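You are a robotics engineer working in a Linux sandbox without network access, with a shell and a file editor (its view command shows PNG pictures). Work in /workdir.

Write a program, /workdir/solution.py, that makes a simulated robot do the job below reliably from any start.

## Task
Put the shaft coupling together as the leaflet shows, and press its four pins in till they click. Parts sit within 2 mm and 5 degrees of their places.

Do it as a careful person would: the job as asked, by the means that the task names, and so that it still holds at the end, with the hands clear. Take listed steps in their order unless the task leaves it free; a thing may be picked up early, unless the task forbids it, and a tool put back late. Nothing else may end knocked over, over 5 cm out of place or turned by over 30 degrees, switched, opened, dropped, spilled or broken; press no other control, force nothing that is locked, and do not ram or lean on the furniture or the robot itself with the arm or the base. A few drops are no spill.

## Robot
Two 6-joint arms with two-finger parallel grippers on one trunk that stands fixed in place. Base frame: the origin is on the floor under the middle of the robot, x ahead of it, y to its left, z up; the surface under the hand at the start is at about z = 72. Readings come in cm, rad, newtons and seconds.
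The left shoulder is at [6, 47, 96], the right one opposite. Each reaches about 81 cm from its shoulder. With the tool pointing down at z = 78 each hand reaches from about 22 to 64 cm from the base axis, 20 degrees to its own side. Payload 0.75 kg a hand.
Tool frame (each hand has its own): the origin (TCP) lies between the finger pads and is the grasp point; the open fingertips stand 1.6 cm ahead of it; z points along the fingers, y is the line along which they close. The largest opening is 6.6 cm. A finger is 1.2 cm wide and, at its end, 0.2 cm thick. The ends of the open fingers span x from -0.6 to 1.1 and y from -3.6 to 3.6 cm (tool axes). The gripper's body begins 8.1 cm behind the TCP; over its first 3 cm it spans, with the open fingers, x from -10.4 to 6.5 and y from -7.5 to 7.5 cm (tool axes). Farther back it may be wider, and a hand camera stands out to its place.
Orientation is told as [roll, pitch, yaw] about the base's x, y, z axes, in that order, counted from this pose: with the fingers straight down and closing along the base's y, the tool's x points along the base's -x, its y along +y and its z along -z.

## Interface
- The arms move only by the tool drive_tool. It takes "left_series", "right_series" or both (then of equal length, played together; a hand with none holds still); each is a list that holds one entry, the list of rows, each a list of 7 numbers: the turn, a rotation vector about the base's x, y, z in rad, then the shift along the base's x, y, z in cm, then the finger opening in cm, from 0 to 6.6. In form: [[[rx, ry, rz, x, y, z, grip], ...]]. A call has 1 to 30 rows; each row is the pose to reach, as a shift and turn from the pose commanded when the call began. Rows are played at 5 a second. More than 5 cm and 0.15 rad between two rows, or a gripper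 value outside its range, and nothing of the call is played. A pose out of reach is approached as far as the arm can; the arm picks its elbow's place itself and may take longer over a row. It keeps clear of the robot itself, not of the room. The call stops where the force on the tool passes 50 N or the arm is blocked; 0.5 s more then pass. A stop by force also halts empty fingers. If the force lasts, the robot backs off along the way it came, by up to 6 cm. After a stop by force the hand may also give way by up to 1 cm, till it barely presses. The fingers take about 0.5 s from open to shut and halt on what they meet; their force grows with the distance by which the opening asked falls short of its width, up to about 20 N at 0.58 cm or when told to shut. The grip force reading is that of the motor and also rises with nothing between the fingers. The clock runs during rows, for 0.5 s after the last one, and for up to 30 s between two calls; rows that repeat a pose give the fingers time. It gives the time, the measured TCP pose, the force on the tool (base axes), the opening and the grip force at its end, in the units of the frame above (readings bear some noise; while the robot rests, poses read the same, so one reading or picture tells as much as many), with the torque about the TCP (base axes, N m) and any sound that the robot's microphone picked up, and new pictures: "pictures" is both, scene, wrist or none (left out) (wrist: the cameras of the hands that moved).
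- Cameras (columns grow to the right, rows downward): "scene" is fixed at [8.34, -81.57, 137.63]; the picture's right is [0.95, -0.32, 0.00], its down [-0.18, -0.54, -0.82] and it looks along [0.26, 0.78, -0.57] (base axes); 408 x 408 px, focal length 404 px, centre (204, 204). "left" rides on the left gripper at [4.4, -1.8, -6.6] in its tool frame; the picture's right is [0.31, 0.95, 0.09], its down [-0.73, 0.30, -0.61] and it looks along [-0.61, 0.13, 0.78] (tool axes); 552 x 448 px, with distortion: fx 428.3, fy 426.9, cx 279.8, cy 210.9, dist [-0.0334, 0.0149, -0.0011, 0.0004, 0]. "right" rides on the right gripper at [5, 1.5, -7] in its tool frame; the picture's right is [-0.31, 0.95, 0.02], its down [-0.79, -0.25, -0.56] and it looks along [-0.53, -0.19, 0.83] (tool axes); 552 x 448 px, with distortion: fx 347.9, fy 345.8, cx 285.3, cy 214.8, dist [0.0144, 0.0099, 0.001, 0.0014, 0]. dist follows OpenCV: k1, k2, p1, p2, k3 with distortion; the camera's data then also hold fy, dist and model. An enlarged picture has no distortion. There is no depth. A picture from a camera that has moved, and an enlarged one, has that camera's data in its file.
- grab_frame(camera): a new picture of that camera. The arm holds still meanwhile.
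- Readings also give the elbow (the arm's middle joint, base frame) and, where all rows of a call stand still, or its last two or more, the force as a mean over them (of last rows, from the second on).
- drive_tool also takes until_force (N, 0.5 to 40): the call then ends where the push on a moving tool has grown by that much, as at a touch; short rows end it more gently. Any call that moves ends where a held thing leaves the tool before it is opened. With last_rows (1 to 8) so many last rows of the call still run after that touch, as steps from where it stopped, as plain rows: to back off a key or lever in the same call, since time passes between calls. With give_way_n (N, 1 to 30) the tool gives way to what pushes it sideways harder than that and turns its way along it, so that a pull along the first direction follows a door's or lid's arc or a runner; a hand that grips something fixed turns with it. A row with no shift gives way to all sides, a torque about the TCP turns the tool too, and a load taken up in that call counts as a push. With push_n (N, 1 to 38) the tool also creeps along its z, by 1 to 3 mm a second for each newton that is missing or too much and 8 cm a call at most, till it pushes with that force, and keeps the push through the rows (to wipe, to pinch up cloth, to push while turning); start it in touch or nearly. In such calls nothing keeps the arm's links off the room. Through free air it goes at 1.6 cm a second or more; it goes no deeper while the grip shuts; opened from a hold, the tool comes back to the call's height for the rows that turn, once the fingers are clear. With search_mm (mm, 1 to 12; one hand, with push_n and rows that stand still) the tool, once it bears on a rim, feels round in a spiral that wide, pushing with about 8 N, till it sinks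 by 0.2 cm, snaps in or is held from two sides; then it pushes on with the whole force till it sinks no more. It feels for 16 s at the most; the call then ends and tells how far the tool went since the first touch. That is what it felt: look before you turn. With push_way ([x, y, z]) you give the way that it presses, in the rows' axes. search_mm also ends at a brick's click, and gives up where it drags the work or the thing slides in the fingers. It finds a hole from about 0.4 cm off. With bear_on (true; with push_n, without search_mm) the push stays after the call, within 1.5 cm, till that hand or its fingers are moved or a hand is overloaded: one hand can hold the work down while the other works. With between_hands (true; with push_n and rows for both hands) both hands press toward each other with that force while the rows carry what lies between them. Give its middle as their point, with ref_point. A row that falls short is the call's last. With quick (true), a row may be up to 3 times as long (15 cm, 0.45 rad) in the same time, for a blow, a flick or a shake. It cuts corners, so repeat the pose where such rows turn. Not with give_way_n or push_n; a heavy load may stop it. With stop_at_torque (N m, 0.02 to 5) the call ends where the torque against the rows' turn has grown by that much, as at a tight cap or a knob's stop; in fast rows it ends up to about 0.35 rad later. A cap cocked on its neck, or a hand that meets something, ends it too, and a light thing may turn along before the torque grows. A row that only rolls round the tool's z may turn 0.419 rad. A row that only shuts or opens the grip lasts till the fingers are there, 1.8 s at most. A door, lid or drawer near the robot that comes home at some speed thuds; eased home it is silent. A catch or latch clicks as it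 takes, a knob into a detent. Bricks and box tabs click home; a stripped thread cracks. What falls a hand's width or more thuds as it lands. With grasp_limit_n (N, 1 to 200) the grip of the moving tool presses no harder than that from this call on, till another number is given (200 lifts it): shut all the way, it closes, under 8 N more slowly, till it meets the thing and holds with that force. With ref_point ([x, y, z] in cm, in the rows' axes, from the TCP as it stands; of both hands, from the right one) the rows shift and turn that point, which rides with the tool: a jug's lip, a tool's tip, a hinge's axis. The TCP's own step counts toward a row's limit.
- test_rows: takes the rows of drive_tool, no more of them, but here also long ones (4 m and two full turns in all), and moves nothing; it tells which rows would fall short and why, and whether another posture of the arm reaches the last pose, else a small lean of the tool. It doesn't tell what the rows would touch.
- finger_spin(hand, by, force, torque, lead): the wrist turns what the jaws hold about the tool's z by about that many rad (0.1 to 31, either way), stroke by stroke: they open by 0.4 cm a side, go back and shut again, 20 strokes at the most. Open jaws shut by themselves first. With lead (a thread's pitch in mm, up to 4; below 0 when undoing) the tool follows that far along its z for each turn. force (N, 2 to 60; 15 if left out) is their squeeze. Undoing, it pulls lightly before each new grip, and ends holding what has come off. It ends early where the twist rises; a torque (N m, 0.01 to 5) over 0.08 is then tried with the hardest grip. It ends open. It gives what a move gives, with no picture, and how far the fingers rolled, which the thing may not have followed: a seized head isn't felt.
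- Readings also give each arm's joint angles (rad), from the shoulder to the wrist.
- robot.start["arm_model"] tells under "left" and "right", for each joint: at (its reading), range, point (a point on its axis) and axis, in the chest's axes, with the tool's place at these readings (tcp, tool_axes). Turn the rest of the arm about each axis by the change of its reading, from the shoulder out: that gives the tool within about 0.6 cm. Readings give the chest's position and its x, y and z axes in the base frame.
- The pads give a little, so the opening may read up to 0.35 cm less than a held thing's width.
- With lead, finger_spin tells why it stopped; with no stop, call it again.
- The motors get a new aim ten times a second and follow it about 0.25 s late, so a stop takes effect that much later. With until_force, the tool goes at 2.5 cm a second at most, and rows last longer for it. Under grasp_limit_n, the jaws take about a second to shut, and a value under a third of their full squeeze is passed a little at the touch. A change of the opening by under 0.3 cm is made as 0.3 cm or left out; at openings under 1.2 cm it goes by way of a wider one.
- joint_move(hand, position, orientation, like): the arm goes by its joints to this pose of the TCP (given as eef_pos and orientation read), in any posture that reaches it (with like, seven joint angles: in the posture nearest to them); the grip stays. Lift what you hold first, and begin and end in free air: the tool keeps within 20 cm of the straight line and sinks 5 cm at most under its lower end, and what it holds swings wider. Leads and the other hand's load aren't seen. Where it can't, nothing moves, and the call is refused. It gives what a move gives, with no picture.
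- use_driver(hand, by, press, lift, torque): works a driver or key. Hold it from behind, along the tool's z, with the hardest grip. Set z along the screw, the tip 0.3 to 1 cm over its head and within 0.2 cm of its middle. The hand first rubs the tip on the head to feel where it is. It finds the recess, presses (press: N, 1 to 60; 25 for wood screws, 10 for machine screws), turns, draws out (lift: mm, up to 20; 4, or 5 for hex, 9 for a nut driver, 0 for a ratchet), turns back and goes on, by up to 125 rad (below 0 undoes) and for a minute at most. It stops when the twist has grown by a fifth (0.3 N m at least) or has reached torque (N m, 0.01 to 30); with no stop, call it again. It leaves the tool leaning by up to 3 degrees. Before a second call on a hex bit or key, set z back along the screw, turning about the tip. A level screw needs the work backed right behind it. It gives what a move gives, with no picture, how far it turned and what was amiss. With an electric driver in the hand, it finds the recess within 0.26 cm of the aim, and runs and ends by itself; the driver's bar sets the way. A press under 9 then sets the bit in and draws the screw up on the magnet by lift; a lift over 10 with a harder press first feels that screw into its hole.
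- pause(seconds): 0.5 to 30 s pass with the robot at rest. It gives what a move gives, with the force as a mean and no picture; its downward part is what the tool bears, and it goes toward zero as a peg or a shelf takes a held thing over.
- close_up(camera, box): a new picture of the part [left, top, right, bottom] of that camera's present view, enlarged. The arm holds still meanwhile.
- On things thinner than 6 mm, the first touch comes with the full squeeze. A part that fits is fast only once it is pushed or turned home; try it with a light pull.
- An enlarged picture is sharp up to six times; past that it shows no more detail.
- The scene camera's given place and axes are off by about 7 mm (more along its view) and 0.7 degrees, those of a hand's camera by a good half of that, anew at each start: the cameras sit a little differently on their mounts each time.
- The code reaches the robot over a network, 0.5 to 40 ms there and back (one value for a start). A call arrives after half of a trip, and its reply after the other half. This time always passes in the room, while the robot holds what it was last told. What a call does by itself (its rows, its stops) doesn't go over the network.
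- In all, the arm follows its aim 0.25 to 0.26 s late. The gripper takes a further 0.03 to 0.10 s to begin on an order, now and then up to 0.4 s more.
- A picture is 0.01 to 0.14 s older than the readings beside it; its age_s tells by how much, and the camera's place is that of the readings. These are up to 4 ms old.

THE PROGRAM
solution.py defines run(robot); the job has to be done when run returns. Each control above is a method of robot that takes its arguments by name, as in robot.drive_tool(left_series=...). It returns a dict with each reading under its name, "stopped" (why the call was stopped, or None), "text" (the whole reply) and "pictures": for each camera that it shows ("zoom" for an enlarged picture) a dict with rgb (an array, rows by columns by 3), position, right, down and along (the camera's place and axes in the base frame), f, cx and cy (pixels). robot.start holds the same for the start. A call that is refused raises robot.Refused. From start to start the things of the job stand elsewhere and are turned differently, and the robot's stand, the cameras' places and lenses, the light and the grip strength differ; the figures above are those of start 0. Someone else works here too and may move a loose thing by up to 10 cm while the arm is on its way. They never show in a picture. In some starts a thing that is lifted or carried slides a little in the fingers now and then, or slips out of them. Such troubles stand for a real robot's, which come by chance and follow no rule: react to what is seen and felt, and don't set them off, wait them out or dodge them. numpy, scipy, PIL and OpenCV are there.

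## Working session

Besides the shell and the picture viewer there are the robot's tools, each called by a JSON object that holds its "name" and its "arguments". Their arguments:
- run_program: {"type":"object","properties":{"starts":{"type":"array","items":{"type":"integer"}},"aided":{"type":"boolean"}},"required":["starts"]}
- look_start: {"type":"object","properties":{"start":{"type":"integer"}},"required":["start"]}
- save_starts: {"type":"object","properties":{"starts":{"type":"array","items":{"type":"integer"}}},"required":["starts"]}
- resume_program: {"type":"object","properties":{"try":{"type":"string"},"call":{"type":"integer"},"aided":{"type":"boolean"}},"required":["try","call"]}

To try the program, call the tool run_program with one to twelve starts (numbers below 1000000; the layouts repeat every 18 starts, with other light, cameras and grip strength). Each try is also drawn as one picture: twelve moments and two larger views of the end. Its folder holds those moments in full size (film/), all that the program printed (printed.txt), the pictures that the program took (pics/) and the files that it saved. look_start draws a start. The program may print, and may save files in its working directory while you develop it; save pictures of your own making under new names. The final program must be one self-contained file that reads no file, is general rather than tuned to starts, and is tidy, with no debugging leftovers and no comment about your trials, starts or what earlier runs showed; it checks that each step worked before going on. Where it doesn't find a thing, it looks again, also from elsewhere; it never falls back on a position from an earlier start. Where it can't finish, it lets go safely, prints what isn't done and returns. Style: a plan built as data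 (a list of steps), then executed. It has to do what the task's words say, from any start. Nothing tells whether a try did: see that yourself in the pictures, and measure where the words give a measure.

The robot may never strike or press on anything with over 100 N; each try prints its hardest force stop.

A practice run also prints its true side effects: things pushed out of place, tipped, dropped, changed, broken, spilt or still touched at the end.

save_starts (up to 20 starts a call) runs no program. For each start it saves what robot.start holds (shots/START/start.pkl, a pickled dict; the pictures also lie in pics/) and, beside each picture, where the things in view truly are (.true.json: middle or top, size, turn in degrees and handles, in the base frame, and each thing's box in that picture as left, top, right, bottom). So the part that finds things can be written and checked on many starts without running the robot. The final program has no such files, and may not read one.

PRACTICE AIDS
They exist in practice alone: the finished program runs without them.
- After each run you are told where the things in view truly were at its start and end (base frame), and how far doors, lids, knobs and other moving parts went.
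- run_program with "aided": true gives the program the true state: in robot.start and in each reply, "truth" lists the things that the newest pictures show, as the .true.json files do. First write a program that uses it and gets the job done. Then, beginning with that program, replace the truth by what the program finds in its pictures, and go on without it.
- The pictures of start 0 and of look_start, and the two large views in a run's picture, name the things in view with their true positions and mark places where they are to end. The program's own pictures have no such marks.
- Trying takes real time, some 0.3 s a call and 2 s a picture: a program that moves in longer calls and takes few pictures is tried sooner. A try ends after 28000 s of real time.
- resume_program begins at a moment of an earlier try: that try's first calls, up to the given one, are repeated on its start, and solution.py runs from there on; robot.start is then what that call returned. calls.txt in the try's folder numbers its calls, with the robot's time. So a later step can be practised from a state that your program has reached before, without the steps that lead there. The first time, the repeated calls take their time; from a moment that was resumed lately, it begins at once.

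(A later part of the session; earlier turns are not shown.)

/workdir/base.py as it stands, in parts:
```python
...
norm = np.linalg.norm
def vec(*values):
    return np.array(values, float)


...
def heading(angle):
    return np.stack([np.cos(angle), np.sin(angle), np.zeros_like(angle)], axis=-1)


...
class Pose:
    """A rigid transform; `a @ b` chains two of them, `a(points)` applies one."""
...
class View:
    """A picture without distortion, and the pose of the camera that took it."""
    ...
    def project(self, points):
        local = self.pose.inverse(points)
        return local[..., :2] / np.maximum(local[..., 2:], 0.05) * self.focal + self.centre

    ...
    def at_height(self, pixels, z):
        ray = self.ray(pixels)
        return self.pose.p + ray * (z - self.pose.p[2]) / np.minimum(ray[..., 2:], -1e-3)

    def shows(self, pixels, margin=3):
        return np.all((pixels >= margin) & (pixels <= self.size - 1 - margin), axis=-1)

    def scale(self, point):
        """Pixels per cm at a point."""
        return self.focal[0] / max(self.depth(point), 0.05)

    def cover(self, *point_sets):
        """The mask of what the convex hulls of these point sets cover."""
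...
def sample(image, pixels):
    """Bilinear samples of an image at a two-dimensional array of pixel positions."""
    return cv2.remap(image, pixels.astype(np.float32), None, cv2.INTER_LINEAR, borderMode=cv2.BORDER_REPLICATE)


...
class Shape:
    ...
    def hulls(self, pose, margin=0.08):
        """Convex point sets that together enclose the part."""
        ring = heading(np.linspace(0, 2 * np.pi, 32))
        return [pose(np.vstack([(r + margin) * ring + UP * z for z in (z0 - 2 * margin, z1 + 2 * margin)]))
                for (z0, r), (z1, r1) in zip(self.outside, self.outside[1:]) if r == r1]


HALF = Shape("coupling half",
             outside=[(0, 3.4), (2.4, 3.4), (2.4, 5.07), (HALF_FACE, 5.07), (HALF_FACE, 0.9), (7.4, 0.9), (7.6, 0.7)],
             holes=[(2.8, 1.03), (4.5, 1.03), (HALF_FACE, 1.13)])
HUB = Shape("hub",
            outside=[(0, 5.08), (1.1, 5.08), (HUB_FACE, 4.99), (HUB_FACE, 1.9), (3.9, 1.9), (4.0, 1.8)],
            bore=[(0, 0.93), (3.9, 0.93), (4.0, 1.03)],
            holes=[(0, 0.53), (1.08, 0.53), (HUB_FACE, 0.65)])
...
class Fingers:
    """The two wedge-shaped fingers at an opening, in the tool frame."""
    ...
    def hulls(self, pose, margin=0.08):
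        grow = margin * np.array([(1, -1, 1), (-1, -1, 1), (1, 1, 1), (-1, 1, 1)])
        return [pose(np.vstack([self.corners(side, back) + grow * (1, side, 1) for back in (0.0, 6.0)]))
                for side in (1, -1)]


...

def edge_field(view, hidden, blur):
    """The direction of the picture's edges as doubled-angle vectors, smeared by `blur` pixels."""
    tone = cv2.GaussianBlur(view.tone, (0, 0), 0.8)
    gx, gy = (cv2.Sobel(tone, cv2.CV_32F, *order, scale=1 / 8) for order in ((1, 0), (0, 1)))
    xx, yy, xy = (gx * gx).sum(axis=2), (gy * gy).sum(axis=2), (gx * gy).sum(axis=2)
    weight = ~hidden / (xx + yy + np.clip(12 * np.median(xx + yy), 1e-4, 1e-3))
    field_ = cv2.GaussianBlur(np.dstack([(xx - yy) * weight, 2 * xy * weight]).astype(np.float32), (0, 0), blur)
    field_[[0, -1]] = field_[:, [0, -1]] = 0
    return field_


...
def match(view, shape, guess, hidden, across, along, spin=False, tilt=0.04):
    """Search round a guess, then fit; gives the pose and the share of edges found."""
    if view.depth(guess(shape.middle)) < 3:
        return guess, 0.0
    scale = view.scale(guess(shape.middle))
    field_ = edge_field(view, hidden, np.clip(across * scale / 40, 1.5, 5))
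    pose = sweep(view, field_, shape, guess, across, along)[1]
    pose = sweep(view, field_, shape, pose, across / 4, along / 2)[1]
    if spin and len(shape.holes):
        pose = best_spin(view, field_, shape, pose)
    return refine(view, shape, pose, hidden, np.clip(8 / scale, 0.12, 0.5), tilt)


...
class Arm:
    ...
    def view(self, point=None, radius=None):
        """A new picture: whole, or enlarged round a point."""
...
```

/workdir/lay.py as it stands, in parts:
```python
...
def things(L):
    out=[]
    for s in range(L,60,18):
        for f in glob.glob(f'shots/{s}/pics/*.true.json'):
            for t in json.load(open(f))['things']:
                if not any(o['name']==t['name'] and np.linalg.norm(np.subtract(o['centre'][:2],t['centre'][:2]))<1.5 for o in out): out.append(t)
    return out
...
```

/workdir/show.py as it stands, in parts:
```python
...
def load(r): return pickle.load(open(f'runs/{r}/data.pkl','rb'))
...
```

```bash
cd /workdir && export OMP_NUM_THREADS=1 && python3 - <<'E'
import re
s=open('src/c_vision.py').read()
s=s.replace('''def edge_field(view, hidden, blur):
    """The direction of the picture's edges as doubled-angle vectors, smeared by `blur` pixels."""
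    tone = cv2.GaussianBlur(view.tone, (0, 0), 0.8)''','''def edge_field(tone, hidden, blur):
    """The direction of a picture's edges as doubled-angle vectors, smeared by `blur` pixels."""
    tone = cv2.GaussianBlur(tone, (0, 0), 0.8)''').replace('edge_field(view, hidden, np.clip','edge_field(view.tone, hidden, np.clip')
s+='''

def warmth(tone):
    """Above zero for orange and brass, below it for blue."""
    return tone[..., 0] - tone[..., 2]


def discs(view, hidden, z, radius):
    """The centres of the clearest level circles of a radius at a height."""
    cell = 0.15
    ticks = np.arange(-33, 33, cell)
    plane = view.at_height(view.centre, z) + np.stack(np.meshgrid(ticks, ticks, 0), axis=-1)[:, :, 0]
    pixels = view.project(plane)
    unseen = ~view.shows(pixels) | (sample(hidden.astype(np.float32), pixels) > 0)
    field_ = edge_field(sample(view.tone, pixels), unseen, 1.5)
    y, x = cell * np.mgrid[-40:41, -40:41]
    ring = np.abs(np.hypot(x, y) - radius) < cell
    score = sum(cv2.filter2D(field_[..., k], -1, ring * wave(2 * np.arctan2(y, x)) / ring.sum())
                for k, wave in enumerate((np.cos, np.sin)))
    peaks = (score == ndimage.maximum_filter(score, 41)) & (score > 0.2)
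    return list(plane[peaks][np.argsort(-score[peaks])[:3]]), np.sort(-score[peaks])[:3]


def warm_spots(view, hidden, z, redness):
    """The centres of the small warm patches whose hue lies in a range, taken to be at a height."""
    warm = warmth(view.tone)
    labels, count = ndimage.label((warm > 0.3) & ~hidden)
    spots = []
    for index, box in enumerate(ndimage.find_objects(labels), 1):
        patch = labels[box] == index
        spot = view.at_height(np.argwhere(patch).mean(axis=0)[::-1] + (box[1].start, box[0].start), z)
        red, green, blue = view.tone[box][patch].mean(axis=0)
        if 0.6 < patch.sum() / view.scale(spot) ** 2 < 10 and redness[0] < (red - green) / (red - blue) < redness[1]:
            spots.append(spot)
    return spots
'''
open('src/c_vision.py','w').write(s)
E
cat src/[a-e]_*.py > base.py && cat > t1.py <<'E'
from base import *
import pickle,glob,lay,time
np.set_printoptions(precision=2,suppress=True,linewidth=200)
for f in sorted(glob.glob('runs/017*/log.pkl')):
    s=int(f.split('start')[1].split('/')[0]); T=lay.things(s%18); out=[]
    for side,pic,p,R,w in pickle.load(open(f,'rb')):
        v=View(pic); hid=v.cover(*Fingers(w).hulls(Pose(p,R),.3))
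        for sh,z,name in((HALF,76.6,'coupling half'),(HUB,73.6,'coupling hub')):
            t=[t for t in T if t['name']==name][0]
            c,sc=discs(v,hid,z,5.07)
            px=v.project(vec(*t['centre'])); vis=v.shows(px,20) and not hid[int(px[1]),int(px[0])]
            o=[f"{'*' if norm(a[:2]-t['centre'][:2])<6 else ''}{-b:.2f}/{np.median(warmth(sample(v.tone,v.project(a+4.7*heading(np.arange(30.)))[None]))):.2f}" for a,b in zip(c,sc)]
            if o or vis: out.append(f"{sh.name[-3:]}{'V' if vis else ''}:"+','.join(o))
    print(s,*out)
E
time python3 t1.py
```

```text
55 alfV:*0.66/-0.79,0.32/-0.62,0.26/-0.06 hub:0.45/-0.74,0.33/-0.62,0.30/-0.07 alf:0.34/-0.65,0.33/-0.62,0.32/-0.66 hub:0.32/-0.65,0.30/-0.62,0.27/-0.64 alf:0.33/-0.64,0.22/0.20,0.22/-0.53 hub:0.29/-0.65,0.22/-0.23,0.22/0.29 alf:0.56/-0.12,*0.44/-0.70,0.31/-0.10 hubV:*0.64/-0.12,0.38/-0.70,0.30/-0.33 alf:0.57/-0.13,0.32/-0.34,0.29/-0.09 hubV:*0.54/-0.15,0.36/-0.08,0.35/-0.34 alf:0.25/-0.25,0.25/-0.11,0.23/-0.12 hub:0.27/-0.11,0.25/-0.10,0.25/-0.09
57 alf:0.65/-0.02,0.22/0.02,0.20/0.01 hubV:*0.62/-0.05,0.27/0.03,*0.25/0.01 alf:0.33/0.02,0.26/0.01,0.23/0.24 hub:0.36/0.03,0.27/0.01,0.21/0.27 alf:0.27/0.27 hub:0.30/0.27 alfV:*0.68/-0.48,0.28/-0.53,0.25/-0.04 hub:0.40/-0.48,0.26/-0.55,0.26/-0.04 alfV:*0.47/-0.45,0.36/-0.53,0.31/-0.55 hub:0.46/-0.45,0.35/-0.55,0.31/-0.53 alf:0.37/-0.03,0.36/-0.04,0.31/-0.51 hub:0.39/-0.03,0.36/-0.03,0.33/-0.04
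58 alfV:*0.47/-0.53,0.36/-0.49,0.30/-0.09 hub:0.37/-0.52,0.33/-0.09,0.31/-0.49 alf:0.35/-0.50,0.30/-0.50,0.30/-0.52 hub:0.30/-0.51,0.30/-0.50,0.28/-0.51 alf:0.28/-0.50 hub:0.26/-0.49 alfV:0.46/0.00,*0.43/-0.50,0.36/0.02 hub:*0.56/0.01,0.38/-0.49,0.37/0.02 alf:0.53/-0.02,0.29/0.00,0.28/-0.26 hubV:*0.61/-0.05,0.32/-0.27,0.28/0.02 alf:0.35/-0.01,0.26/-0.18,0.22/-0.15 hub:0.37/-0.01,0.27/-0.22,0.24/0.04
59 alfV:0.73/0.03,0.30/-0.02,*0.26/-0.44 hubV:*0.66/-0.00,0.33/-0.04,0.28/0.06 alf:0.49/0.03,0.32/0.07,0.29/-0.05 hubV:*0.46/0.01,0.32/0.07,0.32/-0.06 alf:0.26/-0.05 hub:0.27/-0.06,0.27/-0.05 alfV:*0.41/-0.39,0.37/0.03,0.29/-0.34 hub:0.38/-0.38,0.30/0.01,0.30/-0.35 alfV:0.30/-0.36,0.30/0.02,0.26/-0.36 hub:0.31/0.01,0.26/-0.36,0.23/-0.36 alf:0.24/-0.39,0.23/0.01,0.22/-0.40 hub:0.24/-0.40,0.23/0.01,0.22/-0.36
60 alf:*0.32/-0.57,0.32/-0.53,0.30/-0.47 hub:0.38/-0.47,0.34/-0.51,0.32/-0.11 alf:0.37/-0.49,0.32/-0.53,0.31/-0.54 hub:0.34/-0.49,0.31/-0.12,0.28/-0.54 alf:0.27/-0.53,0.25/0.21,0.23/-0.12 hub:0.30/-0.53,0.26/0.15,0.24/-0.11 alfV:*0.72/-0.66,0.29/-0.16,0.26/-0.16 hub:0.49/-0.66,0.32/-0.17,0.28/-0.16 alf:0.43/-0.06,0.29/0.01,0.28/-0.16 hub:*0.44/-0.14,0.32/-0.18,0.27/0.01 alf:0.70/-0.06,0.27/-0.00,0.27/-0.15 hubV:*0.71/-0.14,0.30/0.00,0.27/0.03
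63 alfV:0.54/-0.07,*0.30/-0.52,0.26/-0.06 hubV:*0.58/-0.08,0.30/-0.51,0.27/-0.14 alf:0.66/-0.09,0.31/-0.05,0.29/-0.15 hubV:*0.63/-0.10,0.34/-0.04,0.27/-0.15 alf:0.26/-0.06,0.26/-0.06,0.25/-0.27 hub:0.30/-0.05,*0.25/-0.07,0.22/-0.14 alfV:*0.70/-0.56,0.31/-0.10,0.29/-0.10 hub:0.52/-0.58,0.32/-0.15,0.31/-0.10 alf:0.33/-0.16,0.32/-0.63,0.32/-0.12 hub:0.32/-0.61,0.30/-0.15,0.30/-0.12 alf:0.37/-0.11,0.34/-0.11,0.33/-0.15 hub:0.45/-0.11,0.30/-0.12,0.30/-0.59
64 alf:0.62/-0.06,0.22/-0.04,0.21/-0.04 hubV:*0.49/-0.10,0.23/-0.05,0.22/0.37 alf:0.58/-0.05,0.29/-0.03,0.24/-0.07 hubV:*0.52/-0.07,0.25/0.20,0.24/-0.02 alf:0.32/0.15,0.23/0.30 hub:0.37/0.18,0.28/0.29,0.20/-0.05 alfV:*0.65/-0.63,0.26/0.33,0.26/-0.12 hub:0.41/-0.64,0.28/0.34,0.26/-0.11 alf:0.34/-0.10,*0.32/-0.36,0.30/-0.11 hub:0.37/-0.12,0.32/-0.41,0.30/-0.68 alf:0.37/-0.12,0.34/-0.11,0.28/-0.19 hub:0.44/-0.12,0.40/-0.12,0.36/-0.12
65 alf:*0.43/-0.38,0.27/-0.53,0.25/-0.51 hub:0.41/-0.37,0.34/-0.54,0.28/-0.50 alf:0.29/-0.54,0.28/0.24,0.23/-0.12 hub:0.32/-0.55,0.31/0.25,0.24/0.10 alf:0.35/0.12,0.25/0.15,0.24/-0.51 hub:0.38/0.04,0.28/0.17,0.25/0.24 alfV:*0.71/-0.41,0.34/0.00,0.30/-0.06 hubV:0.45/-0.40,0.34/0.02,*0.33/-0.03 alf:0.65/0.00,0.34/-0.17,0.32/-0.01 hubV:*0.71/-0.00,0.34/-0.11,0.32/-0.01 alf:0.39/-0.01,0.32/-0.01,0.27/0.01 hub:0.39/-0.01,0.31/-0.01,0.28/0.01
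67 alf:0.78/-0.07,0.24/-0.03,0.23/-0.05 hubV:*0.66/-0.09,0.31/-0.03,0.22/-0.01 alf:0.26/-0.03,0.23/-0.03 hub:0.34/-0.03,0.22/-0.03,0.21/-0.02 alfV:*0.66/-0.68,0.26/-0.04,0.24/-0.02 hub:0.37/-0.69,0.24/-0.01,0.23/-0.04 alfV:*0.56/-0.70,0.33/-0.58,0.26/-0.55 hub:0.45/-0.69,0.33/-0.57,0.26/-0.56 alf:0.35/-0.55,0.29/-0.51,0.27/-0.59 hub:0.32/-0.56,0.27/-0.57,0.25/-0.57
68 alf:0.73/-0.04,0.28/-0.01,0.25/-0.02 hubV:*0.64/-0.07,0.26/-0.02,0.25/-0.02 alf:0.45/-0.05,0.28/-0.00,0.27/-0.00 hubV:*0.43/-0.06,0.29/-0.01,0.27/-0.01 alf:0.28/0.22,0.25/-0.01 hub:0.29/0.22,0.25/-0.01 alfV:*0.79/-0.67,0.31/0.02,0.30/-0.50 hub:0.47/-0.68,0.33/0.02,0.30/-0.51 alf:0.35/-0.53,0.32/0.02,0.31/0.02 hub:0.35/-0.33,0.32/-0.51,0.28/-0.54 alf:0.34/-0.24,0.32/-0.53,0.29/0.02 hub:0.32/-0.27,0.30/0.01,0.29/-0.53
real	0m7.107s
user	0m6.772s
sys	0m0.566s
```

```bash
cd /workdir && grep -h -i "heard\|snap" runs/01*/printed.txt | head -5; sed -n '/^def run/,$p' runs/015_start0/solution.py | tail -32; tail -30 runs/015_start0/printed.txt | cut -c1-220
```

```text
press28 [ 0.2  -0.04  1.18] [([33.1, -1.6, 77.3], 4, 23.0)] 392.7 tip [33.06 -0.71 79.14] F [4.7, -7.5, 32.8] w 0.0 16.0  heard: snap
['stopped', 'text', 'time', 'chest position', 'chest axes', 'truth', 'pictures', 'arm_model', 'heard']
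['stopped', 'text', 'time', 'chest position', 'chest axes', 'truth', 'pictures', 'arm_model', 'heard']
        R.grip(2.8); R.go(R.tool.moved(UP*1.6)); R.grip(1.3); half=see(R,HALF,half)
        top=half(hole_offset(h)+UP*HALF_FACE)
        settle(R,at(top+UP*1.6,yaw)); R.slide(at(top+UP*1.3,yaw))
        f=6
        while f<42:
            z=R.tool(TIP)[2]-top[2]
            R.slide(at(top+UP*(z-.25),yaw),-UP*f); 
            if k<2: rep(R,f'press{f} {R.tool(TIP)-top} {tr(st,BUSH,top)}')
            if z-(R.tool(TIP)[2]-top[2])<.1: f+=3
        R.slide(R.tool); R.go(R.tool.moved(UP*7)); print(tr(st,HALF),tr(st,BUSH,top),st.get('heard'))
        R.grip(6.6); R.go(at(half.p+UP*10,.3)); gauge()
    R.grip(6.6)
    R.go(at(half.p+UP*12,.3)); R.go(at(half.p+UP*10.3,.3)); half=see(R,HALF,half)
    R.go(at(hub.p+UP*12)); hub=see(R,HUB,hub,1.5)
    yaw=.3+wrap(bearing(hub.R[:,0])-bearing(half.R[:,0]),QUARTER)
    R.go(at(hub.p+UP*5,yaw)); hub=see(R,HUB,hub)
    settle(R,at(hub.p+UP*2.3,yaw)); hub=see(R,HUB,hub); R.grip(0); rel=held(R,HUB,hub)
    R.go(R.tool.moved(UP*12)); rel=held(R,HUB,R.tool@rel)
    spin=min(range(4),key=lambda k:abs(wrap(bearing(-(half@Pose(UP*0,turn(UP*k*QUARTER))@rel.inverse).R[:,0])-.3)))
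    def over(z): return half@Pose(UP*(HALF_FACE+z),turn(UP*spin*QUARTER))@rel.inverse
    R.go(over(7)); R.go(over(5)); R.go(over(4)); rel=held(R,HUB,R.tool@rel); settle(R,over(3.3),rel.p)
    R.slide(over(.2),start=over(3.3),pace=.12); rep(R,f'hub {half.inverse((R.tool@rel).p)} {tr(st,HUB)}')
    R.slide(R.tool); R.grip(5); R.trim*=0; R.go(R.tool.moved(UP*3)); R.grip(2.6); H=see(R,HUB,half.moved(UP*4.8)); top=H(UP*4); print(tr(st,HUB))
    settle(R,at(top+UP*.3,.3))
    for f in (2,6,12,18,24,30,36,40):
        z=R.tool(TIP)[2]-top[2]; R.slide(at(top+UP*(z-.25),.3),-UP*f); rep(R,f'hubpress{f} {R.tool(TIP)-top} {tr(st,HUB)}')
    R.slide(R.tool); R.go(R.tool.moved(UP*2)); R.grip(5); print(tr(st,HUB),tr(st,HALF))
    settle(R,at(top-UP*1.5,.3)); R.grip(0)
    for f in (2,4,6,8,10):
        R.slide(R.tool.moved(UP*.1),UP*f); rep(R,f'pull{f} {R.tool(TIP)-top} {tr(st,HUB)}')
    R.slide(R.tool,-UP*5);R.slide(R.tool); R.grip(6.6); R.go(R.tool.moved(UP*8))
    R.go(at(half.p+[-7,-9,9],.9,.5)); R.view(half(UP*4.7),6)
press15 [ 0.03 -0.03  0.93] [([35.5, -3.3, 76.7], 1, 32.0)] 33.9 tip [35.29 -3.13 77.9 ] F [-2.0, -0.3, 15.4] w 1.29 0.6 
press18 [-0.02 -0.15  0.46] [([35.5, -3.4, 76.3], 1, 33.0)] 35.0 tip [35.24 -3.25 77.43] F [-2.5, 0.1, 15.2] w 1.29 0.4 
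press18 [ 0.07 -0.29 -0.12] [([35.5, -3.5, 75.8], 1, 33.0)] 36.1 tip [35.33 -3.38 76.85] F [-1.0, 0.9, 14.5] w 1.27 0.2 
press18 [ 0.11 -0.3  -0.14] [([35.5, -3.5, 75.8], 1, 33.0)] 37.2 tip [35.37 -3.39 76.83] F [-3.3, -1.8, 23.7] w 1.27 0.1 
press21 [ 0.18 -0.3  -0.13] [([35.6, -3.5, 75.8], 1, 33.0)] 38.4 tip [35.44 -3.39 76.84] F [-4.4, -3.2, 24.3] w 1.24 0.1 
press24 [ 0.26 -0.25 -0.17] [([35.7, -3.4, 75.8], 1, 33.0)] 39.5 tip [35.52 -3.35 76.79] F [-0.2, 1.3, 30.8] w 1.27 0.1 
press27 [ 0.28 -0.27 -0.19] [([35.7, -3.4, 75.8], 1, 33.0)] 40.7 tip [35.54 -3.36 76.77] F [-5.3, -2.6, 30.9] w 1.27 0.0 
press30 [ 0.31 -0.28 -0.24] [([35.7, -3.5, 75.8], 1, 33.0)] 42.0 tip [35.57 -3.38 76.73] F [-1.9, 0.0, 40.5] w 1.22 0.1 
press33 [ 0.32 -0.21 -0.08] [([35.7, -3.4, 75.9], 0, 33.0)] 43.3 tip [35.59 -3.3  76.89] F [-2.3, 0.1, 48.9] w 1.15 0.2 
press36 [ 0.33 -0.21  0.16] [([35.8, -3.3, 76.0], 0, 33.0)] 43.9 tip [35.6  -3.3  77.13] F [-0.7, -1.3, 5.7] w 1.4 0.2 stopped in row 1 (right hand): the force on the tool passed its limit at 54 N (the readings are from 
Traceback (most recent call last):
  File "solution.py", line 599, in run
    R.slide(at(top+UP*(z-.25),yaw),-UP*f);
    ~~~~~~~^^^^^^^^^^^^^^^^^^^^^^^^^^^^^^
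  File "solution.py", line 512, in slide
    self.play(commands + commands[-1:])
    ~~~~~~~~~^^^^^^^^^^^^^^^^^^^^^^^^^^
  File "solution.py", line 498, in play
    self.note(self.robot.drive_tool(**{f"{self.side}_series": [rows]}, **options), batch[-1])
              ~~~~~~~~~~~~~~~~~~~~~^^^^^^^^^^^^^^^^^^^^^^^^^^^^^^^^^^^^^^^^^^^^^^
Refused: row 1 steps farther than a row can; nothing moved
```

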